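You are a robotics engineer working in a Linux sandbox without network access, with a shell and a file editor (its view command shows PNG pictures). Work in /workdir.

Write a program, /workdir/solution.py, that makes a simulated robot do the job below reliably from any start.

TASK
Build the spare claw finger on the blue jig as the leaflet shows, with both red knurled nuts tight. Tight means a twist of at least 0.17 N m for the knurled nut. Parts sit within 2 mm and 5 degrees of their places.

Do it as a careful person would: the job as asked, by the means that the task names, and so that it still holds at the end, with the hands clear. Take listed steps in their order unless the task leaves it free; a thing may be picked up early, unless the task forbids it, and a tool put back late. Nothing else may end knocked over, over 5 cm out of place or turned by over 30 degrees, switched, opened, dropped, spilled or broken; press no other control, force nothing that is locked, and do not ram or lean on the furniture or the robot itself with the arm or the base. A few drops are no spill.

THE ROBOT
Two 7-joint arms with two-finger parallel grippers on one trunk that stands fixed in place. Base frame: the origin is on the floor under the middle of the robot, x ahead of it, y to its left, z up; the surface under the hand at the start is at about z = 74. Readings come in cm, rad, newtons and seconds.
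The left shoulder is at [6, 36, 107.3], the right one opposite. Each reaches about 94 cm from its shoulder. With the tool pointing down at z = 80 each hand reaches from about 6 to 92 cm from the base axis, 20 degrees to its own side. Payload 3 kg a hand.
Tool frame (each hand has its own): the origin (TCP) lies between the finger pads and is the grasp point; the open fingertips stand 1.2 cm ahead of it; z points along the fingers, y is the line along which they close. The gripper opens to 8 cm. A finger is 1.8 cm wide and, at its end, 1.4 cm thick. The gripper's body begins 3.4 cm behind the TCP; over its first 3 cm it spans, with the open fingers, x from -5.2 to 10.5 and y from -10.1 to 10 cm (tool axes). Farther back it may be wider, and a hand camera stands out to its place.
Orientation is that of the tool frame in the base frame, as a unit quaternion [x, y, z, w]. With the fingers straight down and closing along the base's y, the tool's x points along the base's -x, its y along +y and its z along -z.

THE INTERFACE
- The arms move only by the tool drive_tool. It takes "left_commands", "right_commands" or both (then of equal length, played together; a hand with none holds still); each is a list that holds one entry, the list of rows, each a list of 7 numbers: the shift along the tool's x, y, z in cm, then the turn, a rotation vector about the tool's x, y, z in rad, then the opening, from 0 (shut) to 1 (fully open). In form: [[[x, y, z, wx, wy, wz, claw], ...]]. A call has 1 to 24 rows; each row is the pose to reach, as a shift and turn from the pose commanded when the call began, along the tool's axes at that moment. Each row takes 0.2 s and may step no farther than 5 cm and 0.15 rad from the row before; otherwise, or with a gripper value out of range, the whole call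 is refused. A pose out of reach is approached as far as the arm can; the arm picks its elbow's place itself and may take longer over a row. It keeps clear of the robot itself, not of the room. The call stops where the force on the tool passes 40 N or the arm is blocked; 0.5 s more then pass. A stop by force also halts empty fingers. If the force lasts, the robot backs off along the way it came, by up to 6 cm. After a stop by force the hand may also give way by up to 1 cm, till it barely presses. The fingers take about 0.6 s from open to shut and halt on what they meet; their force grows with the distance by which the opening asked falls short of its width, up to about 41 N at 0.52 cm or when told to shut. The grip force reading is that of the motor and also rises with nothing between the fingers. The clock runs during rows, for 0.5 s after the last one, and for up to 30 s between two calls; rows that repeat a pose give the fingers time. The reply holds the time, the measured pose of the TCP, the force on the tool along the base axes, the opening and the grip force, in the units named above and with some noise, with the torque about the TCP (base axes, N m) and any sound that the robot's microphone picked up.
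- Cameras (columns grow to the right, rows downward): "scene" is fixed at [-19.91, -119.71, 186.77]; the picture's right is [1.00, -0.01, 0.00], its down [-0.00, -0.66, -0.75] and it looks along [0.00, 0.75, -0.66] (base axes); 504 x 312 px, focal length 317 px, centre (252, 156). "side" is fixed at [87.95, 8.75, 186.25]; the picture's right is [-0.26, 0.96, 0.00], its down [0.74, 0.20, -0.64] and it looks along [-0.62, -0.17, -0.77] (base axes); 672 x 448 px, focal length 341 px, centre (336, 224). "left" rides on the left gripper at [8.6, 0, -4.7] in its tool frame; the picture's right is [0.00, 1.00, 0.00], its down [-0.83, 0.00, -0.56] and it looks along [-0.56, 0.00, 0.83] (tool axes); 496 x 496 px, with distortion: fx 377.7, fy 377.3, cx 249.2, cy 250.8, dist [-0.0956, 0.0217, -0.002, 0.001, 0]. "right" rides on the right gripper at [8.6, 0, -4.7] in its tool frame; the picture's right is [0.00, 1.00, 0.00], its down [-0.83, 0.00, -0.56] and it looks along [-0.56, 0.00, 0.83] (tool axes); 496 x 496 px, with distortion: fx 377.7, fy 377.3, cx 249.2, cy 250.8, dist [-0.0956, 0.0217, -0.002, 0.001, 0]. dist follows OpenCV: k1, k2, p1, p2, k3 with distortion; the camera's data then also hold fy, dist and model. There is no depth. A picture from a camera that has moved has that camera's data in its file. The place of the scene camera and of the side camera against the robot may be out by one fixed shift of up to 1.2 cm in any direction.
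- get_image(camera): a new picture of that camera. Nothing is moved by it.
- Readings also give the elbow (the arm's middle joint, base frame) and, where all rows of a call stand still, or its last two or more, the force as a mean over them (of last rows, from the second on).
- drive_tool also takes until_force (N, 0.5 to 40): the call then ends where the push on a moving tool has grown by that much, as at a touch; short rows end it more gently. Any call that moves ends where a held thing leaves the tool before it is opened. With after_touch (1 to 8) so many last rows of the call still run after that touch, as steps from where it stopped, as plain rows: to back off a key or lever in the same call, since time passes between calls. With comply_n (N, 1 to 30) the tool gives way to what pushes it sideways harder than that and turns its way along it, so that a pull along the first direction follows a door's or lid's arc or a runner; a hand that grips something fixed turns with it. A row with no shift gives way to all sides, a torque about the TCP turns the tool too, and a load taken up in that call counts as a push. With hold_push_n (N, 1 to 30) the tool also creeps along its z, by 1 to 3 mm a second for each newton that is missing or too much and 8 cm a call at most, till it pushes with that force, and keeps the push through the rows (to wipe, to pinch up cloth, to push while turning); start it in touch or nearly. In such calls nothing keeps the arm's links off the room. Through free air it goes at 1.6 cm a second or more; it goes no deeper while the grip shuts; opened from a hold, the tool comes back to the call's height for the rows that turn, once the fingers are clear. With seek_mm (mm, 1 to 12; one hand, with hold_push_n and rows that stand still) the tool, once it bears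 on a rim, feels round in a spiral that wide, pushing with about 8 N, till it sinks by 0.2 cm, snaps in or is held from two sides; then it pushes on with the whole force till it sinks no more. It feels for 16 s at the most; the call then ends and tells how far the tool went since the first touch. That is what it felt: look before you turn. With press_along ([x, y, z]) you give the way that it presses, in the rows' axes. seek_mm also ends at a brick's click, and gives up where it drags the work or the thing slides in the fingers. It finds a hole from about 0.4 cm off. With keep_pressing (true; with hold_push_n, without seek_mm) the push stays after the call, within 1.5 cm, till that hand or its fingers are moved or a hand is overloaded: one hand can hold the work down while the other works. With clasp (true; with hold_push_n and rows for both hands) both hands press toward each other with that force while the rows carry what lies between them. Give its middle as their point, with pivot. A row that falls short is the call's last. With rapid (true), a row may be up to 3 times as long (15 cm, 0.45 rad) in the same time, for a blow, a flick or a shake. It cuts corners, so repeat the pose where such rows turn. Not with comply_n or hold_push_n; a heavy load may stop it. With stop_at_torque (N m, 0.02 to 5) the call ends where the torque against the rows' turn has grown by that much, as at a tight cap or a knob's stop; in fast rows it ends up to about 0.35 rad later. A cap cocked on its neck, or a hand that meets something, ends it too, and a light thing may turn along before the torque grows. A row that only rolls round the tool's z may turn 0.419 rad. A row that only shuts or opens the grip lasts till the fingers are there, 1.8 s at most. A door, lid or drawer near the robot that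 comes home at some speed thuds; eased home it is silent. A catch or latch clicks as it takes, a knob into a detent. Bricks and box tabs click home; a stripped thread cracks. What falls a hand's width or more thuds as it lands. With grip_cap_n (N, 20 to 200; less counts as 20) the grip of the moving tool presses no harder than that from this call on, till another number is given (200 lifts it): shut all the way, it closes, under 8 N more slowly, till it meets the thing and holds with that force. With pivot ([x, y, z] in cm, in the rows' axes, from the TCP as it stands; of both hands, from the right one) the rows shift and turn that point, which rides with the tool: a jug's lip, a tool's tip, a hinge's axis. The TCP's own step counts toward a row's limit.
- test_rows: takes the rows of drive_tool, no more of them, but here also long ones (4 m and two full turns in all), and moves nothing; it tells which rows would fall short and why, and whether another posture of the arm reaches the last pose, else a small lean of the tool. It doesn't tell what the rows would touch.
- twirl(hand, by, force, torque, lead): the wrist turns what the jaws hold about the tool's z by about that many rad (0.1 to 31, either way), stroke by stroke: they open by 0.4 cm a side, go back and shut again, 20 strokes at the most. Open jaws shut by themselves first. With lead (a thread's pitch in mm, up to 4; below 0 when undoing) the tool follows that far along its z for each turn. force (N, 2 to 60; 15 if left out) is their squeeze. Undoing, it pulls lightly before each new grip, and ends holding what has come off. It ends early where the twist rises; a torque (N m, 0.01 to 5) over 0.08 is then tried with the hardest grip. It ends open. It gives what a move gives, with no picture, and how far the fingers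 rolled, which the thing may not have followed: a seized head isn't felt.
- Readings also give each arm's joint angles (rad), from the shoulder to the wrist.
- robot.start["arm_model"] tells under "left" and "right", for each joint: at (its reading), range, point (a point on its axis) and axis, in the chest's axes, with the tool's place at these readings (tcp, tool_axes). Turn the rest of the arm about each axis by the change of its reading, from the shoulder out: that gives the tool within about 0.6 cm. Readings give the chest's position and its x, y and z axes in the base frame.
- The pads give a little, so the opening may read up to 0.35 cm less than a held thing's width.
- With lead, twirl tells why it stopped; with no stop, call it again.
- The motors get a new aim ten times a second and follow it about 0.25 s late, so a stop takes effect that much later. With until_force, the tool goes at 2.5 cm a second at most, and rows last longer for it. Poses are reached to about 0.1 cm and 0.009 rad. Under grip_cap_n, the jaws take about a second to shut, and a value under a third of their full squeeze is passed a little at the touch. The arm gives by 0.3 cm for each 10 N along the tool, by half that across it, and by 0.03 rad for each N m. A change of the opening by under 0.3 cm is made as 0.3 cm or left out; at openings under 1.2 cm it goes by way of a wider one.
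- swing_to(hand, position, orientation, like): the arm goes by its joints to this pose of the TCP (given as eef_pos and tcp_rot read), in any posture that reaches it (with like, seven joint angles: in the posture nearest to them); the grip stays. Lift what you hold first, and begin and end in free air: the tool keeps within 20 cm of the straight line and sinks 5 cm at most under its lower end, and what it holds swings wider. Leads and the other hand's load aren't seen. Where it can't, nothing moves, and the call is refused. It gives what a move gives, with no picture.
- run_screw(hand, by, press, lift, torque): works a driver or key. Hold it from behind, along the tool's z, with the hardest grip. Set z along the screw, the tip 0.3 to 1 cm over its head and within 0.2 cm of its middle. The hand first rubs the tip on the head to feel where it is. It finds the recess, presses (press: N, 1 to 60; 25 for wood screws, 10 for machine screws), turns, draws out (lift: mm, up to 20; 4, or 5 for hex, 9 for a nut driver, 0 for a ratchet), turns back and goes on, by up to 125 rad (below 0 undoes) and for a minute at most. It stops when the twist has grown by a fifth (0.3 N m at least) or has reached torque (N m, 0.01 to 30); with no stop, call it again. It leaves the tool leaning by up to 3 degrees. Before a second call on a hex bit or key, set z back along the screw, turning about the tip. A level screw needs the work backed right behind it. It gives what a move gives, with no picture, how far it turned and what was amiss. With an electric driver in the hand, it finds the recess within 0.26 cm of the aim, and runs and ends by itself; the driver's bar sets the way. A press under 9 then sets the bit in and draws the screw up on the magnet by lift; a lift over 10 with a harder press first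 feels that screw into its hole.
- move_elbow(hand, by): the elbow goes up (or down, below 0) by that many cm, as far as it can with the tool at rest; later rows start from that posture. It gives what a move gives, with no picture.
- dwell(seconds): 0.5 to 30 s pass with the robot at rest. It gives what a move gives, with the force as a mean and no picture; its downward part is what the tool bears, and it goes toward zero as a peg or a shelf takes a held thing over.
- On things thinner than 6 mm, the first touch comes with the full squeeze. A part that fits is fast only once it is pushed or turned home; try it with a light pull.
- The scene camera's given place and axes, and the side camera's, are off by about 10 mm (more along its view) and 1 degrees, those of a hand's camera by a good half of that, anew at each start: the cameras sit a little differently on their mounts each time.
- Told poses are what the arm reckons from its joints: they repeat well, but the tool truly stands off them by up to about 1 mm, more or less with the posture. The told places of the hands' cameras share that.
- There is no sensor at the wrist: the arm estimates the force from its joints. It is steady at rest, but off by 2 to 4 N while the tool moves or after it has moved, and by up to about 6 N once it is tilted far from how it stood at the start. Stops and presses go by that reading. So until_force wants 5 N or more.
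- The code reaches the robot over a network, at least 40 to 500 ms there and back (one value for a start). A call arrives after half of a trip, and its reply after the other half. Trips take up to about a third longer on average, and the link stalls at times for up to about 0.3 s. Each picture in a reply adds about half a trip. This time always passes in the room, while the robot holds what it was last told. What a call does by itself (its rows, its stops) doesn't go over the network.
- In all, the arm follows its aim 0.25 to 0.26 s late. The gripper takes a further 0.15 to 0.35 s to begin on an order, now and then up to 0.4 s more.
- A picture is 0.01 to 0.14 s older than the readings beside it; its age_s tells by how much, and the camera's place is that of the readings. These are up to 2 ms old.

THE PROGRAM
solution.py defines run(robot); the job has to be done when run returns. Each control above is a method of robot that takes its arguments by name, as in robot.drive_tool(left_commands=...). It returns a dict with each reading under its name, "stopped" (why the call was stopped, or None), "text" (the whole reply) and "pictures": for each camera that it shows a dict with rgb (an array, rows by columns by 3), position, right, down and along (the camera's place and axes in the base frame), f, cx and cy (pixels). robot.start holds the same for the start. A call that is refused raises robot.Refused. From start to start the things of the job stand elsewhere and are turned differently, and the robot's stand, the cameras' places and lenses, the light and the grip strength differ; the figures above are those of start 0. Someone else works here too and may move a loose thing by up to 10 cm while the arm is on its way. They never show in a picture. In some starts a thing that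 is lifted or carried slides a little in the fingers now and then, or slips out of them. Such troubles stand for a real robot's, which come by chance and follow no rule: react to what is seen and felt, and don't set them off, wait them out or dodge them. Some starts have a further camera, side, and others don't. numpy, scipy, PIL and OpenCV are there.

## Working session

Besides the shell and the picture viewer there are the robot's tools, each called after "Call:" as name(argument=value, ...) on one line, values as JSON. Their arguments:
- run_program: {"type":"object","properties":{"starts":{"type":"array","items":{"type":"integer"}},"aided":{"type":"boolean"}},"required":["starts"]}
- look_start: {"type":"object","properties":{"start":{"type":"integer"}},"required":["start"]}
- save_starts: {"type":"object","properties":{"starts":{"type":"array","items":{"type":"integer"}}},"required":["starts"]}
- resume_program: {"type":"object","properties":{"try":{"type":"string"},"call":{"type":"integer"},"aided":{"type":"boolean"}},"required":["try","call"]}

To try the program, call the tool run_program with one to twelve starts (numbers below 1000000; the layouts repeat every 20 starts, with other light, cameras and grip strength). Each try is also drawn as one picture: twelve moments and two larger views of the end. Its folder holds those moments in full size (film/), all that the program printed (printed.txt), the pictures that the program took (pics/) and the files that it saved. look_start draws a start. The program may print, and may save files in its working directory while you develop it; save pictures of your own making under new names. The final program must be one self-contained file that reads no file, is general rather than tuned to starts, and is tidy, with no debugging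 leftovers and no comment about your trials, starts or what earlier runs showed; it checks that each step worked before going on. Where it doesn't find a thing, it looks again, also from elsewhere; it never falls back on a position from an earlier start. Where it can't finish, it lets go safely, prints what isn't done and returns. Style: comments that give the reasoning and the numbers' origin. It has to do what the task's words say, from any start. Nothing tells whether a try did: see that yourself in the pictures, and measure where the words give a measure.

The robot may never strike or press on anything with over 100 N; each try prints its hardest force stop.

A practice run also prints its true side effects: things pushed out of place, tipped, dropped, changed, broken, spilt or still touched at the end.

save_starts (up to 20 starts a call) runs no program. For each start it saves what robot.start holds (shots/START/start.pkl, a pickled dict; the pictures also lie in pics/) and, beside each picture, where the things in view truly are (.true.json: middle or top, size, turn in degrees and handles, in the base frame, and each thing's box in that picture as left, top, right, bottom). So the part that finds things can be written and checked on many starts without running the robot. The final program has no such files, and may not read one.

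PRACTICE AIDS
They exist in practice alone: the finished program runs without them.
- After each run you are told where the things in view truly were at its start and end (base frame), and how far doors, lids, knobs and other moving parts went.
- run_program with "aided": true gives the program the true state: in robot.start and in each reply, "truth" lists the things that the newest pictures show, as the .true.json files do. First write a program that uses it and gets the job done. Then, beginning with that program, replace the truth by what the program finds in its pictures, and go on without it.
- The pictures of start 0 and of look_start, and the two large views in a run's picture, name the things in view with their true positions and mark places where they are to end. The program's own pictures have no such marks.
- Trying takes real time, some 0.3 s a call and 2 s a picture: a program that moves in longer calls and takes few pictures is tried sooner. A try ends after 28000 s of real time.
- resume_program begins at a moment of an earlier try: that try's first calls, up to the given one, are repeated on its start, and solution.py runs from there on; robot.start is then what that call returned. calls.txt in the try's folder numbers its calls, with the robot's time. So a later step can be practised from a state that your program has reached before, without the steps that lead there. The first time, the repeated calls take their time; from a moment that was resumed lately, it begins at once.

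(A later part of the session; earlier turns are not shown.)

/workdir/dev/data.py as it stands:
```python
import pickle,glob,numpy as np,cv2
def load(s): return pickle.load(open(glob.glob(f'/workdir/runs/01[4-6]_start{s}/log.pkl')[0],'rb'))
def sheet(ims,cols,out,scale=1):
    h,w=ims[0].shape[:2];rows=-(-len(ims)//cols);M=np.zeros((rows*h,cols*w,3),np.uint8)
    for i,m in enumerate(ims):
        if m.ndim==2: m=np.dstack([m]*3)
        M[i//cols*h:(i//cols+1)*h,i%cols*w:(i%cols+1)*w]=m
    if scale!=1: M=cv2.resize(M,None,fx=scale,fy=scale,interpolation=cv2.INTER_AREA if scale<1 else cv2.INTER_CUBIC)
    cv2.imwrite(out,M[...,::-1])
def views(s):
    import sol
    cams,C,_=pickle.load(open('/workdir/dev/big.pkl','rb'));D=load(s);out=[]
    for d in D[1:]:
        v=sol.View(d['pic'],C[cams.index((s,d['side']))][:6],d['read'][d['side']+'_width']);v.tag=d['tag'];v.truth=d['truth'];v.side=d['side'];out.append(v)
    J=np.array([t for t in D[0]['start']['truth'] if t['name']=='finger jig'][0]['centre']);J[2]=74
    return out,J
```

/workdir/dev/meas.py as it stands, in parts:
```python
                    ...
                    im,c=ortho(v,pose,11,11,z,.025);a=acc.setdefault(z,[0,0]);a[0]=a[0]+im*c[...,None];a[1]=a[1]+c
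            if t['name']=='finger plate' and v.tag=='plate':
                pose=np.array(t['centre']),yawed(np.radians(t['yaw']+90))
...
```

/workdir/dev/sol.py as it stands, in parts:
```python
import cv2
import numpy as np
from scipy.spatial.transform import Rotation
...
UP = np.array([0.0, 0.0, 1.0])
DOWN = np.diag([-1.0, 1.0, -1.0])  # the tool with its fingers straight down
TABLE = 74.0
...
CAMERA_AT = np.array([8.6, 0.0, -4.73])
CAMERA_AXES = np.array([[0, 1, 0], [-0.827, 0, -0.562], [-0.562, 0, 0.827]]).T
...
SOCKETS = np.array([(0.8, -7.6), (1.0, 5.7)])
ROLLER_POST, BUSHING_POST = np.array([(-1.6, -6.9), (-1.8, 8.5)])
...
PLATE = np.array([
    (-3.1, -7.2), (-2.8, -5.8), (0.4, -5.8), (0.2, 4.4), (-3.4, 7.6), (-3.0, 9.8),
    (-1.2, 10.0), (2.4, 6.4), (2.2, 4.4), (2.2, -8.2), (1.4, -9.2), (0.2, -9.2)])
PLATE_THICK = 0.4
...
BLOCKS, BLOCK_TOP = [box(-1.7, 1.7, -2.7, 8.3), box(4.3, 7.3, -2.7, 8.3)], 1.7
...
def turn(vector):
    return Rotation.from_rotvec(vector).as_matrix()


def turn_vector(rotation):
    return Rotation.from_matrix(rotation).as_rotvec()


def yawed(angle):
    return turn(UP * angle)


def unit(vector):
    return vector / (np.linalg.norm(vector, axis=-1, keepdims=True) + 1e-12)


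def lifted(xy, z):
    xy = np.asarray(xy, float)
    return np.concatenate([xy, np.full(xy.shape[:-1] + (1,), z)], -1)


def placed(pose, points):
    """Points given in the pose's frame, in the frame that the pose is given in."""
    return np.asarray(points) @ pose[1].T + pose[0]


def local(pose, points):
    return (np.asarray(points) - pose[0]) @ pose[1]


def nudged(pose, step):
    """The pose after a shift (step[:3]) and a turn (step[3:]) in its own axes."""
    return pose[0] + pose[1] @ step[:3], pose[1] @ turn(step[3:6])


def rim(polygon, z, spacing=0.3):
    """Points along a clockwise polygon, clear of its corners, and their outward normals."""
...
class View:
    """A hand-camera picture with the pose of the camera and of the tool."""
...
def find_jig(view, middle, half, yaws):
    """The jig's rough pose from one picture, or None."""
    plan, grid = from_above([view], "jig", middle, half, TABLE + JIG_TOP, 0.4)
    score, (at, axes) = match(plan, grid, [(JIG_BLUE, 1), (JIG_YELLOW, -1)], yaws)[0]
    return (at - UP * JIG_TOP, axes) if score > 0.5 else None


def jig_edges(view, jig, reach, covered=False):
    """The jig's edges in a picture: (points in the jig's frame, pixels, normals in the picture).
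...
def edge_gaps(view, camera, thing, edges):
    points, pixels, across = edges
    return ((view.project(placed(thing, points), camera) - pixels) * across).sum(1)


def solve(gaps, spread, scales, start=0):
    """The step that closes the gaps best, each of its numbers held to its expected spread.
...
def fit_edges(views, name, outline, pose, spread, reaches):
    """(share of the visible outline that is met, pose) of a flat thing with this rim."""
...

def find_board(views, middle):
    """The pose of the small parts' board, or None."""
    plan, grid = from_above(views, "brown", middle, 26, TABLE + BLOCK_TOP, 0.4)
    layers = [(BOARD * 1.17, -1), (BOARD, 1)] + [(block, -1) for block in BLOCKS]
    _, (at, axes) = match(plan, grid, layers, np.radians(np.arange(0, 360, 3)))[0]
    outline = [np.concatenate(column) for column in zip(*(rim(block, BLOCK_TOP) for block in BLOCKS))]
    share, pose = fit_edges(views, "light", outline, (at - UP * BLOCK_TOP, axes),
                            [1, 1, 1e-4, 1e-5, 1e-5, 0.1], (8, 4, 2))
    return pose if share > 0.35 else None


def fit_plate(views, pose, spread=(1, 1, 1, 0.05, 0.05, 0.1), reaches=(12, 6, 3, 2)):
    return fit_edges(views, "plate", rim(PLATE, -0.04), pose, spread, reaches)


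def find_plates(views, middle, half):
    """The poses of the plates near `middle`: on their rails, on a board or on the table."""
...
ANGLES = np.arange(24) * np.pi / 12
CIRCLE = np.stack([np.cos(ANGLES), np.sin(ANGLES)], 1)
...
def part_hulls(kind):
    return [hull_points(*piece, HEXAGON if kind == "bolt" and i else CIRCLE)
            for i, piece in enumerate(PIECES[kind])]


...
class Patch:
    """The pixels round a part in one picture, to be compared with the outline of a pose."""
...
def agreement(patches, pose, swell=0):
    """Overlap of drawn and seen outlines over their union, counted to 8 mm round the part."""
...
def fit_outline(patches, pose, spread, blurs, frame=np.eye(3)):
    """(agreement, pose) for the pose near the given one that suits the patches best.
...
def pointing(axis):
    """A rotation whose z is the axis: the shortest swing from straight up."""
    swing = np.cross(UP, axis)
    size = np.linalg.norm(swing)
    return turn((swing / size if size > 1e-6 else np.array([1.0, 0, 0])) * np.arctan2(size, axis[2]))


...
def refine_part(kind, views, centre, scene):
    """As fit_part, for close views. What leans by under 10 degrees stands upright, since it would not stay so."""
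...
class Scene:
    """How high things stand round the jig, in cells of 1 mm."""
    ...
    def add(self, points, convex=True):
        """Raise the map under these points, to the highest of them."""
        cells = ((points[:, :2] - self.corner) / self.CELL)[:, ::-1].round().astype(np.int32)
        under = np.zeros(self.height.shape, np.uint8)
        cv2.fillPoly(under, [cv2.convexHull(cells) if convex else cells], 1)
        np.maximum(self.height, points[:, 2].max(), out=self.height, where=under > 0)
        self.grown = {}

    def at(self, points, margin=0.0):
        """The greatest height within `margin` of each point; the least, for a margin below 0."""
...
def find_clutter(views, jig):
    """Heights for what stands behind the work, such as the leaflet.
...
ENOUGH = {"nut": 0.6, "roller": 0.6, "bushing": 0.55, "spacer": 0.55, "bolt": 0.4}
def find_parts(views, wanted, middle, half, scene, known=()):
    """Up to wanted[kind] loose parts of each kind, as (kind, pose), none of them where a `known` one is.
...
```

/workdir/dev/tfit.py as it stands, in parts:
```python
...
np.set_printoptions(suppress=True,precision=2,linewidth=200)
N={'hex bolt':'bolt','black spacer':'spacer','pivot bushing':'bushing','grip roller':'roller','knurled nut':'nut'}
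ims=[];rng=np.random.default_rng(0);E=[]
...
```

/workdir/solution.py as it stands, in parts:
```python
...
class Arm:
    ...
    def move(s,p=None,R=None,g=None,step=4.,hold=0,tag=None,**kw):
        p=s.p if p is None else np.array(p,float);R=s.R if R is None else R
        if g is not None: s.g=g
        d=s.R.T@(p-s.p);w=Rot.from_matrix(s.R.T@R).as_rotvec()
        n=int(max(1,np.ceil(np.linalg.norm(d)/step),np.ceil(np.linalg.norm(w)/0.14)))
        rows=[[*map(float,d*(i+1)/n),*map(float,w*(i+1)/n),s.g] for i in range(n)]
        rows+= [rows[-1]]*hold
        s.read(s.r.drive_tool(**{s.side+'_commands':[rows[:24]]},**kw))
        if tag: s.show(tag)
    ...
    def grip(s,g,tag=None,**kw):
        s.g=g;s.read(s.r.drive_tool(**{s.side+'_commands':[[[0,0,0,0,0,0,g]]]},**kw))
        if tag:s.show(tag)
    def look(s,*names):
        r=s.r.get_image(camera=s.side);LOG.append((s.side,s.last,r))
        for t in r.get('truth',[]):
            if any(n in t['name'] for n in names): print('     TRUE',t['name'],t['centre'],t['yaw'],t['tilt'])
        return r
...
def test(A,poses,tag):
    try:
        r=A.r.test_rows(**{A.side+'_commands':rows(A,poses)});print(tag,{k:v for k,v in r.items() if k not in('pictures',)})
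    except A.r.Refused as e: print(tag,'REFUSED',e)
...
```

```bash
cd /workdir/src; cat > g_arm.py <<'E'


# ---------------------------------------------------------------------------
# The arms
# ---------------------------------------------------------------------------
CRUISE = TABLE + 7.6  # on its way nothing of a hand is lower: a nut on a bolt's tip stands 7.3 high
TOUCH = 6  # N; the force estimate is off by up to 4 N


class Setback(Exception):
    """Something did not go as planned; the step is to be tried again."""


def lattice(xs, ys, zs):
    return np.stack(np.meshgrid(xs, ys, zs), -1).reshape(-1, 3)


# Points on the gripper's body, the box behind it, the camera's stalk and the wrist, 3 mm too big.
BODY = np.concatenate([
    lattice(np.linspace(-2.3, 2.3, 7), np.linspace(-10.4, 10.4, 28), [-3.2]),
    lattice([-3, 3], np.linspace(-10.4, 10.4, 12), [-6, -9]),
    lattice(np.linspace(-5.5, -2.9, 4), np.linspace(-1.9, 1.9, 6), [-4.4]),
    lattice([-5.5], np.linspace(-1.9, 1.9, 6), np.linspace(-5, -9, 6)),
    lattice(np.linspace(3, 9.6, 10), np.linspace(-2.5, 2.5, 8), [-3.2]),
    lattice([10.8], np.linspace(-2.5, 2.5, 8), [-5, -7, -9]),
    *(lifted(CIRCLE[::2] * radius, z) for radius, z in ((5.5, -11), (6, -15), (9, -21), (9, -28)))])


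def hand_points(opening, width=None):
    """Points on the hand, in the tool frame; with `width`, on all that the fingers pass in shutting to it."""
    inner = (opening if width is None else width) / 2
    levels = ((1.2, 0.55, 1.4), (0.85, 0.9, 1.4), (0.3, 0.9, 1.5), (-0.3, 0.9, 1.7),
              (-1.0, 1.0, 1.95), (-1.8, 1.05, 2.3), (-2.6, 1.05, 2.7))  # z, half width, thickness
    return np.concatenate([BODY] + [
        lattice(np.linspace(-half, half, 5), side * np.linspace(inner, opening / 2 + thick, 6), [z])
        for side in (-1, 1) for z, half, thick in levels])


def upright_tool(yaw, pitch=0.0):
    """Fingers down, turned by yaw (0: the camera toward the robot), then pitched about the line of closing."""
    return yawed(yaw) @ DOWN @ turn([0, pitch, 0])


def backed(pose, by):
    return pose[0] - pose[1][:, 2] * by, pose[1]


def raised(pose, by):
    return pose[0] + UP * by, pose[1]


def wrapped(angle, period=2 * np.pi):
    return (angle + period / 2) % period - period / 2


class Arm:
    def __init__(self, robot, side):
        self.robot, self.side, self.sign = robot, side, 1 if side == "left" else -1
        self.read(robot.start)
        self.opening = self.width
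        self.mount = np.zeros(6)  # how the camera sits off its told place
        self.jig = None  # the jig's pose as this arm reckons it
        self.kind, self.held = None, None  # what it holds, and its pose in the tool frame

    def read(self, reply):
        self.pose = (np.array(reply[self.side + "_eef_pos"], float),
                     Rotation.from_quat(reply[self.side + "_tcp_rot"]).as_matrix())
        self.width = reply[self.side + "_width"]
        return reply

    def look(self):
        return View(self.robot.get_image(camera=self.side)["pictures"][self.side], self.mount, self.width)

    def drive(self, steps, **options):
        rows = [[*map(float, step), self.opening / 8] for step in steps]
        return self.read(self.robot.drive_tool(**{self.side + "_commands": [rows]}, **options))

    def set_fingers(self, opening, **options):
        self.opening = float(np.clip(opening, 0, 8))
        self.drive([np.zeros(6)], **options)

    def let_go(self, by=1.0):
        self.set_fingers(self.width + by)
        self.kind = self.held = None

    def points(self):
        """Points on the hand and on what it holds, in the tool frame."""
        if self.kind is None:
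            return hand_points(max(self.opening, self.width))
        return np.concatenate([hand_points(self.width), placed(self.held, corners_of(self.kind))])

    def middle_yaw(self, position):
        """The yaw at which the last joint is in the middle of its range of +-2.87 rad."""
        return np.arctan2(position[1] - 36 * self.sign, position[0] - 6) - self.sign * np.pi / 4

    def angles(self, pose):
        """The pose as position, lean and yaw. Moving these evenly never winds the wrist past its end."""
        lean = pointing(-pose[1][:, 2])
        middle = self.middle_yaw(pose[0])
        yaw = middle + wrapped(turn_vector(lean.T @ pose[1] @ DOWN)[2] - middle)
        return np.r_[pose[0], turn_vector(lean)[:2], yaw]

    def wrist_allows(self, pose):
        return abs(self.angles(pose)[5] - self.middle_yaw(pose[0])) < 2.6

    def path(self, stops, stride=4.0):
        """Poses, one a row, from the present one through the stops. Corners are held for a row."""
        poses, here = [], self.angles(self.pose)
        for there in map(self.angles, stops):
            way = there - here
            count = int(max(np.linalg.norm(way[:3]) / stride, np.linalg.norm(way[3:]) / 0.115)) + 1
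            poses += poses[-1:]
            poses += [(a[:3], turn([*a[3:5], 0]) @ upright_tool(a[5])) for a in np.linspace(here, there, count + 1)[1:]]
            here = there
        return poses

    def steps(self, poses):
        """The poses as shifts and turns from the present one; turns count on past half a circle."""
        steps = [np.zeros(6)]
        for position, axes in poses:
            short = turn_vector(self.pose[1].T @ axes)
            steps.append(np.r_[local(self.pose, position), min(
                short, short - 2 * np.pi * unit(short), key=lambda v: np.linalg.norm(v - steps[-1][3:]))])
        return steps[1:]

    def off(self, pose):
        return np.linalg.norm(pose[0] - self.pose[0]), np.linalg.norm(turn_vector(self.pose[1].T @ pose[1]))

    def reaches(self, stops):
        steps = self.steps(self.path(stops))
        rows = [[*map(float, steps[i]), self.opening / 8] for i in np.linspace(0, len(steps) - 1, 20).astype(int)]
        try:
            return "would fall short" not in self.robot.test_rows(**{self.side + "_commands": [rows]})["text"]
        except self.robot.Refused:
            return False

    def follow(self, stops, stride=4.0, **options):
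        """Go through the stops; False if the arm was stopped or fell short."""
        poses = self.path(stops, stride)
        for first in range(0, len(poses), 24):
            reply = self.drive(self.steps(poses[first:first + 24]), **options)
            distance, angle = self.off(poses[first:first + 24][-1])
            if reply["stopped"] or distance > 0.7 or angle > 0.03:
                return False
        return True

    def go(self, *stops, stride=4.0):
        if not self.follow(stops, stride):
            raise Setback(f"the {self.side} hand did not get where it was sent")

    def settle(self, pose):
        """Go to a pose near by as exactly as the arm can: to about 0.5 mm and 6 mrad."""
        for _ in range(4):
            distance, angle = self.off(pose)
            if distance < 0.065 and angle < 0.007:
                break
            self.go(pose, stride=1.5)

    def feel(self, pose, stride=0.15):
        """Go slowly toward the pose and stop at a touch. Returns how far the tool is from it then."""
        self.follow([pose], stride, until_force=TOUCH)
        return self.off(pose)[0]

    def aloft(self, pose, floor=CRUISE):
        return raised(pose, max(0, floor - placed(pose, self.points())[:, 2].min()))

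    def route(self, goal, scene):
        """Stops that lead up, across and down to the goal clear of all things, or None."""
        for extra, back in ((0, 0), (2.5, 0), (2.5, 6), (6, 12)):
            ends = [self.aloft(pose, CRUISE + extra) for pose in (self.pose, goal)]
            # The clutter stands behind the work, so a detour leads toward the robot.
            stops = ends[:1] + [(at - (back, 0, 0), axes) for at, axes in ends if back] + ends[1:]
            stops = [pose for pose in stops if max(self.off(pose)) > 0.02 or pose is stops[-1]]
            points, lift = self.points(), len(self.path(ends[:1]))
            if scene is None or all(scene.room(placed(pose, points), 0.35) > 0.2
                                    for pose in self.path(stops)[lift::2]):
                return stops + ([goal] if goal[0][2] < stops[-1][0][2] - 0.02 else [])
        return None

    def travel(self, goal, scene):
        stops = self.route(goal, scene)
        if stops is None:
            raise Setback(f"the {self.side} hand has no clear way")
        self.go(*stops)

    def can_travel(self, goal, scene, *further):
        stops = self.wrist_allows(goal) and self.route(goal, scene)
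        return bool(stops) and self.reaches(stops + list(further))


def viewpoint(target, yaw, distance, pitch=0.0):
    """The tool pose from which the target is in the middle of the picture."""
    axes = upright_tool(yaw, pitch)
    return np.asarray(target) - axes @ (CAMERA_AT + CAMERA_AXES[:, 2] * distance), axes
E
cat > h_grip.py <<'E'


# ---------------------------------------------------------------------------
# Choosing a grip
# ---------------------------------------------------------------------------
# The line of closing always crosses the part's axis. A grip's pitch is the angle by which
# the part's top is turned from the palm toward the side without the camera.
WIDTH = {"bolt": 0.6, "spacer": 1.3, "roller": 2.2, "bushing": 1.6, "nut": 2.3, "plate": 1.9}
# How far a part may lean as it is let go and still come to stand, from its foot's size and its height.
MAY_LEAN = {"bolt": 8, "spacer": 15, "roller": 36, "bushing": 8, "nut": 30}
# What is done with the part next, and the cost of that.
BUILD, STAND, PASS, SHIFT = "build it in", "stand it up", "pass it over", "lay it in the open"
COST = {BUILD: 0, STAND: 3, PASS: 5, SHIFT: 10}


def corners_of(kind):
    if kind == "plate":
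        return np.concatenate([lifted(PLATE, 0), rim(PLATE, -PLATE_THICK, 0.7)[0]])
    return np.concatenate(part_hulls(kind))


def pitch_of(held):
    return np.arctan2(-held[1][0, 2], -held[1][2, 2])


def holds(kind, standing):
    """Ways to hold a part: (pitch in degrees, the held point on its axis, that point's z in the tool, next, cost)."""
    lean = MAY_LEAN[kind]
    # From above, the fingertips have to end over the part's foot; a deeper grip is the firmer one.
    points = {"bolt": (1.05,), "nut": (0.35, 0.6, 0.85)}.get(kind, (0.15, 0.5, 0.9))
    for pitch in (0, 10, -10, 20, -20, 30, -30, 40, -40, 50, -50, -60, -70):
        # The hand can lean 22 degrees toward its camera and 40 away from it before it meets the table.
        if -40 - lean <= pitch <= 22 + lean:
            exact = kind in ("bolt", "nut")
            then = BUILD if (standing and pitch == 0 if exact else abs(pitch) <= 20) else STAND
            for rank, point in enumerate(points):
                yield pitch, point, 0.45, then, 0.8 * rank + abs(pitch) / 30
    for rank, z in enumerate((0.45, 0.6, 0.75, 0.9)):
        if kind == "nut":
            for pitch in (180, 165, 195, 150, 135, 120):
                yield pitch, 0.25, z, PASS, 0.5 * rank + abs(pitch - 180) / 60
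        else:
            # From the side, the top has to stick out far enough for the other hand.
            for extra, point in enumerate((-0.7, -0.35) if kind == "bolt" else (-1.1,)):
                for pitch in (90, 102):
                    yield pitch, point, z, PASS, 0.5 * rank + extra + (pitch - 90) / 20
        for point in {"bolt": (0, 0.7, 1.4, 2.0), "nut": (0.25,)}.get(kind, (0, 0.6, -0.6, 1.1)):
            for pitch in (90, -90, 65, -65, 115, -115):
                yield pitch, point, z, SHIFT, 0.5 * rank + abs(abs(pitch) - 90) / 30


def grips(arm, kind, pose, scene):
    """Grips that keep clear of everything, best first: (tool pose, opening, what is done next)."""
    centre, axis = pose[0], pose[1][:, 2]
    standing, found = axis[2] > 0.999, []
    clouds = [(WIDTH[kind] + gap, hand_points(WIDTH[kind] + gap, WIDTH[kind]), cost)
              for gap, cost in ((1.3, 0), (0.9, 0.5), (0.6, 1.5))]
    for top in (axis,) if kind in ("bolt", "nut") else (axis, -axis):
        frames = [pointing(top) @ yawed(np.arctan2(top[1], top[0]) + roll) for roll in ANGLES]
        for pitch, point, z, then, cost in holds(kind, standing):
            held_so = upright_tool(0, -np.radians(pitch))
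            for axes in (frame @ held_so for frame in frames):
                if axes[2, 2] > -0.7:
                    continue
                tool = centre + top * point - axes[:, 2] * z, axes
                # Leaning costs, sideways most; so does a long turn of the wrist to the yaw of building in.
                base = (COST[then] + cost + 2 * (1 + axes[2, 2]) + 3 * abs(axes[2, 1])
                        + 0.15 * (1 - axes[0, 0]))
                for opening, cloud, narrow in clouds:
                    points = placed(tool, cloud)
                    for margin, tight in ((0.6, 0), (0.35, 0.7), (0.2, 2), (0.1, 5)):
                        room = scene.room(points, margin)
                        if room > 0.07:
                            found.append((base + narrow + tight + 3 * max(0, 0.25 - room), tool, opening, cloud, then))
                            break
    for _, tool, opening, cloud, then in sorted(found, key=lambda grip: grip[0]):
        if arm.wrist_allows(tool) and all(scene.room(placed(backed(tool, by), cloud), 0.2) > 0.1 for by in (1, 2.2, 3.5)):
            yield tool, opening, then


def tool_for(held, centre, yaw, lean=0.0):
    """The tool pose that puts the held part's middle at `centre`, upright but for `lean`."""
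    pitch = pitch_of(held)
    axes = upright_tool(yaw, -pitch + np.sign(pitch) * lean)
    return centre - axes @ held[0], axes
E
cat > i_job.py <<'E'


# ---------------------------------------------------------------------------
# The job
# ---------------------------------------------------------------------------
# The leaflet's steps: each part with its place over the jig's frame (a plate: its upper face).
STEPS = ([("bolt", (*socket, 4.0)) for socket in SOCKETS] + [("plate", (0, 0, 2.8))]
         + [("spacer", (*socket, 3.8)) for socket in SOCKETS]
         + [("roller", (*ROLLER_POST, 3.8)), ("bushing", (*BUSHING_POST, 3.8)), ("plate", (0, 0, 5.2))]
         + [("nut", (*socket, 5.95)) for socket in SOCKETS])
BOLT_TIP = 6.0
NUT_TRAVEL = 0.45  # from its first touch on the tip to the plate
PLATE_GRIP = np.array([1.26, -1.0, 0.25])  # on the plate's bar, near its centre of mass
# Where the small parts and the plates lie, from the jig.
PARTS_AREA, PLATES_AREA = np.array([-2.0, -26, 0]), np.array([-3.0, 27, 0])
SEATED = 0.2  # a part that has missed its hole stops at least 0.35 too high


class Job:
    def __init__(self, robot):
        self.robot = robot
        self.left, self.right = Arm(robot, "left"), Arm(robot, "right")
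        self.jig = self.board = self.clutter = None
        self.wide_views = []
        self.loose, self.plates = [], []  # where parts were seen last
        self.built = []  # (kind, pose) of the finished steps

    # -- what is where ------------------------------------------------------
    def scene(self, without=None):
        """The heights of all that is known, but for one loose part."""
        if self.jig is None:
            return None
        scene = Scene(self.jig, self.board, self.clutter)
        for part in self.built + self.loose:
            kind, pose = part
            if kind == "plate":
                scene.add(placed(pose, lifted(PLATE, 0)), convex=False)
            elif part is not without:
                for hull in part_hulls(kind):
                    scene.add(placed(pose, hull))
        return scene

    def ground(self):
        """The heights of what a loose part may rest on."""
        scene = Scene(self.jig, self.board, self.clutter)
        for kind, pose in self.built:
            if kind == "plate":
                scene.add(placed(pose, lifted(PLATE, 0)), convex=False)
        return scene

    def park(self, arm):
        middle = self.jig[0][1] if self.jig else 0
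        goal = np.array([42, middle + arm.sign * 40, TABLE + 24]), upright_tool(-arm.sign * np.pi / 2)
        if arm.off(goal)[0] > 2:
            arm.travel(goal, self.scene())

    def use(self, arm):
        """Get the other arm out of this one's way."""
        self.park(self.left if arm is self.right else self.right)
        return arm

    def views_from(self, arm, poses):
        """A picture from each of the poses that the arm can get to."""
        views, scene = [], self.scene()
        if arm.kind is None:
            arm.opening = 8.0
        for pose in poses:
            if arm.can_travel(pose, scene):
                arm.travel(pose, scene)
                views.append(arm.look())
        return views

    def note_clutter(self, views):
        self.wide_views += views
        self.clutter = find_clutter(self.wide_views, self.jig)

    def find_the_jig(self):
        arm = self.use(self.left)
        for y in (5, 30, -15):
            for view in self.views_from(arm, [viewpoint((58, y, TABLE), 0, 42, -0.15)]):
                self.jig = find_jig(view, np.array([58, y, TABLE]), 30, np.radians(np.arange(0, 360, 3)))
                if self.jig:
                    return self.note_clutter([view])
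        raise Setback("the jig is not to be seen")

    def calibrate(self, arm):
        """Measure the camera's mount and the jig from four sides, at different leans and distances."""
        self.use(arm)
        aims = ((0, 0, 25, (0, 0)), (50, 0, 22, (0, 0)), (-70, 0.35, 24, (0, 3)), (-130, 0, 22, (0, -3)))
        views = self.views_from(arm, [viewpoint(self.jig[0] + (*aside, 1), arm.sign * np.radians(yaw), distance, pitch)
                                      for yaw, pitch, distance, aside in aims])
        found = calibrate(views, self.jig)
        if found is None:
            raise Setback("the jig's edges could not be measured")
        arm.mount, arm.jig = found
        self.jig = arm.jig
        for view in self.wide_views[:1] * (arm is self.left) + views:
            view.pose = nudged(view.told, arm.mount)
        self.note_clutter(views)

    def survey(self, kind):
        """Look for all small parts that are still to be built in: round their board first, then further."""
        arm, self.loose = self.use(self.right), []
        for area in (PARTS_AREA, (-7, -3, 0), PARTS_AREA + (-8, -10, 0), PARTS_AREA + (6, -6, 0), (-5, 18, 0)):
            middle = self.jig[0] + area
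            views = self.views_from(arm, [viewpoint(middle, np.radians(yaw), distance, pitch) for yaw, distance, pitch
                                          in ((110, 31, -0.1), (50, 34, 0.45), (0, 32, 0.1), (-55, 32, 0.1))])
            if area is PARTS_AREA:
                self.note_clutter(views)
                self.board = find_board(views, middle) or self.board
            wanted = Counter(name for name, _ in STEPS[len(self.built):])
            wanted.subtract(name for name, _ in self.loose)
            self.loose += find_parts(views, wanted, middle, 22, self.ground(), self.built + self.loose)
            if any(name == kind for name, _ in self.loose):
                return
        raise Setback(f"no {kind} is to be seen")

    def close_views(self, centre, count=3):
        """Pictures of a spot from about 17 cm, slanting by 45 degrees and from different sides."""
        arm, scene = self.right, self.scene()
        arm.opening = 8.0

        def spot(yaw):
            axes = upright_tool(yaw)
            return arm.aloft((centre + 3.3 * axes[:, 0], axes))

        def allowed(pose):
            return arm.wrist_allows(pose) and scene.room(placed(pose, arm.points()), 0.6) > 0.3

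        now = arm.angles(arm.pose)[5]
        fans = [np.radians(last - 80 * np.arange(count)) for last in range(180, 20, -30)]
        fan = max(fans, key=lambda yaws: sum(allowed(spot(yaw)) for yaw in yaws))
        views = []
        for pose in filter(allowed, map(spot, fan if abs(fan[0] - now) < abs(fan[-1] - now) else fan[::-1])):
            arm.travel(pose, scene)
            views.append(arm.look())
        return views

    def locate(self, kind):
        """A loose part of this kind as it lies now, with its close views."""
        self.use(self.right)
        if not any(name == kind for name, _ in self.loose):
            self.survey(kind)
        # What has just been set down comes first; else what stands highest, as it would be in the way.
        part = max((part for part in self.loose if part[0] == kind),
                   key=lambda part: part[1][0][2] + 10 * (abs(part[1][0][1] - self.jig[0][1]) < 10))
        views = self.close_views(part[1][0])
        self.loose = [other for other in self.loose if other is not part]
        if self.board:
            share, board = fit_board(views, self.board, (5, 2))
            self.board = board if share > 0.35 else self.board
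        score, pose = refine_part(kind, views, part[1][0], self.ground())
        trace_log("locate", kind, score, pose)
        if score < ENOUGH[kind]:
            self.loose = []
            raise Setback(f"the {kind} is no longer where it was")
        self.loose.append((kind, pose))
        return self.loose[-1], views

    # -- taking and holding -------------------------------------------------
    def close_on(self, arm, kind, pose):
        arm.set_fingers(0, grip_cap_n=32)
        arm.kind, arm.held = kind, (local(arm.pose, pose[0]), arm.pose[1].T @ pose[1])
        self.check_hold(arm)
        if kind != "plate":
            # The pads have pushed the part to their middle and squared it.
            axis = arm.held[1][:, 2]
            square = turn(np.cross(axis, unit(axis * (1, 0, 1))))
            arm.held = arm.held[0] * (1, 0, 1), square @ arm.held[1]

    def check_hold(self, arm):
        """The pads give, so the opening reads up to 0.35 less than the part's width."""
        kind = arm.kind
        if not -0.4 < arm.width - WIDTH[kind] < 0.3:
            if arm.width < 0.15:
                arm.kind = arm.held = None
            self.loose, self.plates = ([], self.plates) if kind != "plate" else (self.loose, [])
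            raise Setback(f"the {arm.side} hand does not hold the {kind} (opening {arm.width:.2f} cm)")

    def pick(self, kind):
        """Take a loose part with the right hand. Returns what is to be done with it."""
        part, views = self.locate(kind)
        arm, pose = self.right, part[1]
        around, scene = self.scene(without=part), self.scene()
        for _, (tool, arm.opening, then) in zip(range(25), grips(arm, kind, pose, around)):
            if arm.can_travel(backed(tool, 3.5), scene, tool):
                break
        else:
            self.loose = []
            raise Setback(f"the fingers cannot get at the {kind}")
        trace_log("grip", then, arm.opening, tool)
        arm.travel(backed(tool, 3.5), scene)
        # A last look shows whether the part is still there, and is the most exact one.
        patches = [Patch(view, kind, pose[0], 2.6, self.ground(), 40) for view in views + [arm.look()]]
        swing = 1e-4 if pose[1][2, 2] > 0.999 else 0.1
        _, now = fit_outline(patches, pose, [0.2, 0.2, 0.2, swing, swing, 0.2], [0] * 4)
        trace_log("last look", agreement(patches[-1:], now), now[0] - pose[0])
        if agreement(patches[-1:], now) < 0.7 * ENOUGH[kind]:
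            self.loose = []
            raise Setback(f"the {kind} has been moved")
        tool = tool[0] + (now[0] - pose[0]) * (1, 1, 0), tool[1]
        arm.settle(backed(tool, 3.0))
        short = arm.feel(tool, 0.25)
        if short > 0.35:
            self.loose = []
            raise Setback(f"the fingers met something {short:.1f} cm before the {kind}")
        if short > 0.07 and arm.off(tool)[0] > abs(arm.pose[0][2] - tool[0][2]) + 0.04:
            arm.settle((np.r_[tool[0][:2], arm.pose[0][2]], tool[1]))
        trace_log("at grip", short, arm.pose[0] - tool[0])
        self.loose = [other for other in self.loose if other is not part]
        self.close_on(arm, kind, now)
        arm.go(raised(arm.pose, 1.5), stride=0.5)
        return then

    def inspect(self, arm, unsure=1.0):
        """Measure how the part sits in the fingers.

        One picture tells little about the distance from the camera, so that
        stays much as it was known at the grip.
        """
        self.check_hold(arm)
        view = arm.look()
        pose = placed(view.tool, arm.held[0]), view.tool[1] @ arm.held[1]
        if arm.kind == "plate":
            score, now = fit_plate([view], pose, (0.2, 0.4, 0.03, 0.03, 0.01, 0.02), (20, 10, 4, 2))
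        else:
            patch = Patch(view, arm.kind, pose[0], 2.9, None, 60)
            spread = np.array([0.015, 0.01, 0.05, 0.005, 0.015, 0.05]) * unsure
            score, now = fit_outline([patch], pose, spread, [0.15, 0.08, 0.04, 0, 0, 0], view.tool[1])
        held = local(view.tool, now[0]), view.tool[1].T @ now[1]
        trace_log("inspect", arm.kind, score, arm.held[0], held[0] - arm.held[0], np.degrees(turn_vector(held[1] @ arm.held[1].T)), view=view, held=arm.held)
        if score > 0.3:
            arm.held = held
        return view

    def open_spot(self):
        """A free spot on the table between the robot and the jig."""
        scene = self.scene()
        spots = self.jig[0] + lattice([-12, -15], [-2, 2, -6, 5], [0])
        return max(spots, key=lambda spot: (-round(float(scene.at(spot, 3.5)), 1), -round(float(scene.at(spot, 5.5)), 1)))

    def put_down(self, arm):
        """Set the held part on a free spot: upright if the hand can lean that far, else flat."""
        kind, spot, scene = arm.kind, self.open_spot(), self.scene()

        def lowered(yaw, lean):
            tool = tool_for(arm.held, spot, yaw, lean)
            return raised(tool, TABLE - placed(tool, placed(arm.held, corners_of(kind)))[:, 2].min())

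        def clear(tool):
            return scene.room(placed(tool, hand_points(arm.width + 1.2, arm.width)), 0.35) > 0.05

        leans = [*np.radians(np.arange(0, MAY_LEAN[kind] + 1, 5)), np.pi / 2, abs(pitch_of(arm.held))]
        for lean, yaw in product(leans, -arm.sign * np.radians([180, 135, 90, 45, 0])):
            tool = lowered(yaw, lean)
            if clear(tool) and arm.can_travel(arm.aloft(tool), scene, tool):
                break
        else:
            raise Setback(f"the {kind} cannot be set down")
        arm.travel(arm.aloft(tool), scene)
        self.inspect(arm, 3)
        tool = lowered(yaw, lean)
        arm.go(raised(tool, 1.0), stride=2)
        arm.feel(raised(tool, -0.5), 0.1)
        trace_log("put down", np.degrees([lean, yaw]), arm.pose[0] - tool[0])
        self.loose.append((kind, (placed(arm.pose, arm.held[0]), arm.pose[1] @ arm.held[1])))
        arm.let_go(1.2)
        arm.go(backed(arm.pose, 3), stride=1)

    def hand_over(self):
        """Pass the part to the left hand, which takes it by its top."""
        giver, taker, kind = self.right, self.left, self.right.kind
        giver.travel(giver.aloft(giver.pose), self.scene())
        self.inspect(giver, 3)
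        # Both hands lean alike. On a nut the fingers cross, since its knurl has room for no two pads in line.
        lean = max(pitch_of(giver.held) % (2 * np.pi), np.pi / 2) / 2
        giving = giver.aloft((np.array([45, 3, TABLE]), turn([lean, 0, 0]) @ upright_tool(np.pi / 2)), CRUISE + 1)
        scene = self.scene()
        giver.travel(giving, scene)
        giver.settle(giving)
        self.check_hold(giver)
        centre = placed(giver.pose, giver.held[0]) + taker.jig[0] - giver.jig[0]
        axes = turn([-lean, 0, 0]) @ upright_tool(0 if kind == "nut" else -np.pi / 2)
        # The taker's fingertips stay 3 mm from the giver's pads.
        reach = 0.95 if kind == "nut" else 1.2 + 0.9 + 0.3 - giver.held[0][0]
        taking = centre - axes[:, 2] * reach, axes
        taker.opening = WIDTH[kind] + 1.6
        taker.travel(backed(taking, 8), scene)
        taker.go(backed(taking, 2.5), stride=1.5)
        taker.settle(backed(taking, 2.5))
        short = taker.feel(taking, 0.2)
        trace_log("hand over", short, reach)
        try:
            if short > 0.4:
                raise Setback("the hands met while passing")
            self.close_on(taker, kind, (centre, giver.pose[1] @ giver.held[1]))
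        except Setback:
            taker.let_go(1.6)
            taker.go(backed(taker.pose, 8), stride=2)
            raise
        giver.let_go(1.6)
        giver.go(backed(giver.pose, 7), stride=1.5)
        self.park(giver)

    # -- building in --------------------------------------------------------
    def lower(self, arm, tool, free):
        """Bring the held part down to the pose `tool`; it may meet something from `free` above that on."""
        arm.go(raised(tool, free + 0.6), stride=1.5)
        arm.settle(raised(tool, free + 0.4))
        trace_log("over seat", arm.pose[0] - tool[0], np.degrees(arm.off(tool)[1]))
        for _ in range(3):
            arm.feel((np.r_[arm.pose[0][:2], tool[0][2] - 0.35], tool[1]))
            high = arm.pose[0][2] - tool[0][2]
            trace_log("touch", high)
            if high < SEATED:
                return True
            reply = arm.drive([np.zeros(6)] * 2, hold_push_n=8, seek_mm=3, press_along=list(-arm.pose[1][2]))
            trace_log("seek", arm.pose[0] - tool[0], reply["stopped"], [l for l in reply["text"].split("\n") if not l.startswith(("left_", "right_", "chest"))])
            self.check_hold(arm)
            now = arm.pose[0][2] - tool[0][2]
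            if now < SEATED:
                return True
            if now > high - 0.15:
                break
        return False

    def insert(self, kind, place):
        """Put the part in the right hand in its place."""
        arm, scene = self.right, self.scene()
        seat = placed(arm.jig, place) + UP * NUT_TRAVEL * (kind == "nut")

        def tool_at(yaw):
            tool = tool_for(arm.held, seat, yaw)
            if kind == "bolt":
                # The corners of the socket's hexagon lie along the jig's x.
                corner = arm.jig[1].T @ tool[1] @ arm.held[1][:, 0]
                tool = tool_for(arm.held, seat, yaw - wrapped(np.arctan2(corner[1], corner[0]), np.pi / 3))
            return tool

        # With the camera on the far side, the plain table is behind the part in the picture.
        # A nut starts with the wrist wound up for its first turn.
        yaws = [arm.middle_yaw(seat) + STROKE / 2] if kind == "nut" else np.radians([180, 150, 120, 90, 0, 30, -30, 60])
        for yaw in yaws:
            tool = tool_at(yaw)
            clear = scene.room(placed(tool, hand_points(arm.width + 0.9, arm.width)), 0.2) > 0
            if (clear or kind in ("spacer", "nut")) and arm.can_travel(arm.aloft(tool), scene, tool):
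                break
        else:
            raise Setback(f"the {kind} cannot be built in as it is held")
        for _ in range(2):
            arm.travel(arm.aloft(tool), scene)
            view = self.inspect(arm)
            trace_jig(view, arm, self)
            tool = tool_at(yaw)
            if self.lower(arm, tool, BOLT_TIP - place[2] + 1.0 if kind == "spacer" else 0.45):
                break
        else:
            raise Setback(f"the {kind} does not go in")
        if kind == "nut":
            self.tighten(arm, placed(arm.jig, place))
        else:
            arm.let_go(0.9)
        arm.go(raised(arm.pose, 3.5), stride=0.7)

    def tighten(self, arm, seat):
        """Run the held nut down its thread, stroke by stroke, and pull it tight. Ends with open fingers."""
        start = upright_tool(arm.middle_yaw(seat) + STROKE / 2)

        def roll(by, stride, **options):
            """Turn about the tool's z; returns whether that was stopped, and how far it went."""
            before, count = arm.angles(arm.pose)[5], int(abs(by) / stride) + 1
            reply = arm.drive([(0, 0, 0, 0, 0, by * i / count) for i in range(1, count + 1)], **options)
            trace_log("roll", by, before - arm.angles(arm.pose)[5], reply["stopped"], arm.pose[0] - seat, reply["right_contact_force"], reply["right_moment"], arm.width)
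            return bool(reply["stopped"]), before - arm.angles(arm.pose)[5]

        def grip_anew(turned):
            arm.set_fingers(WIDTH["nut"] + 0.9)
            roll(arm.angles(arm.pose)[5] - arm.angles((seat, start))[5], 0.41)
            arm.settle((seat + UP * (0.78 + max(0, NUT_TRAVEL - PITCH * turned / (2 * np.pi))), start))
            arm.set_fingers(0)
            self.check_hold(arm)

        turned = roll(STROKE, 0.25, hold_push_n=TOUCH)[1]
        for _ in range(16):
            grip_anew(turned)
            stopped, angle = roll(STROKE, 0.41, stop_at_torque=PROOF)
            turned += angle
            if stopped:
                # A fast stroke may be stopped by noise; a slow one from a fresh grip tells for sure.
                grip_anew(turned)
                stopped, angle = roll(1.0, 0.05, stop_at_torque=PROOF)
                turned += angle
                if stopped:
                    # That stop springs back a little. So turn on till the pads slip, and let go there.
                    roll(0.7, 0.1)
                    trace_log("tight after", turned)
                    return arm.let_go(0.9)
        arm.let_go(0.9)
        raise Setback("the nut does not get tight")

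    def build_part(self, kind, place):
        """One round for a small part. True once it sits in its place."""
        then = self.pick(kind)
        if then == PASS:
            self.hand_over()
            self.put_down(self.left)
        elif then != BUILD:
            self.put_down(self.right)
        if then != BUILD:
            return False
        self.insert(kind, place)
        seat = placed(self.right.jig, place), self.right.jig[1]
        self.loose.append((kind, seat))
        views = self.close_views(seat[0], 2)
        self.loose.pop()
        patches = [Patch(view, kind, seat[0], 2.6, None, 40) for view in views]
        score, pose = fit_outline(patches, seat, [0.1, 0.1, 0.1, 0.05, 0.05, 0.01], [0.1, 0.05, 0, 0, 0])
        trace_log("sits", kind, score, pose[0] - seat[0], np.degrees(pose[1][:2, 2]), views=views, seat=seat)
        return True

    def build_plate(self, _, place):
        """One round for a plate. True once it sits in its place."""
        arm = self.use(self.left)
        for area in (PLATES_AREA, (-5, 8, 0), PLATES_AREA + (-6, 12, 0)):
            if not self.plates:
                middle = self.jig[0] + area
                views = self.views_from(arm, [viewpoint(middle, np.radians(yaw), 32, pitch)
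                                              for yaw, pitch in ((0, 0.2), (-90, 0.4))])
                self.note_clutter(views)
                self.plates = [pose for pose in find_plates(views, middle, 22)
                               if all(np.linalg.norm(pose[0] - done[0]) > 1 for _, done in self.built)]
        if not self.plates:
            raise Setback("no plate is to be seen")
        pose, scene, views = self.plates.pop(), self.scene(), []
        arm.opening = WIDTH["plate"] + 1.8

        def tool_over(plate, yaw):
            tool = placed(plate, PLATE_GRIP), plate[1] @ upright_tool(yaw)
            return raised(tool, max(0, 0.12 - scene.room(placed(tool, hand_points(arm.opening)[len(BODY):]), 0.2)))

        yaw = next((yaw for yaw in (-np.pi / 2, np.pi / 2) if arm.wrist_allows(tool_over(pose, yaw))), -np.pi / 2)
        for above in (13, 4.5):
            arm.travel(raised(tool_over(pose, yaw), above), scene)
            views.append(arm.look())
            share, pose = fit_plate(views, pose, reaches=(20, 10, 4, 2))
            trace_log("plate", share, pose)
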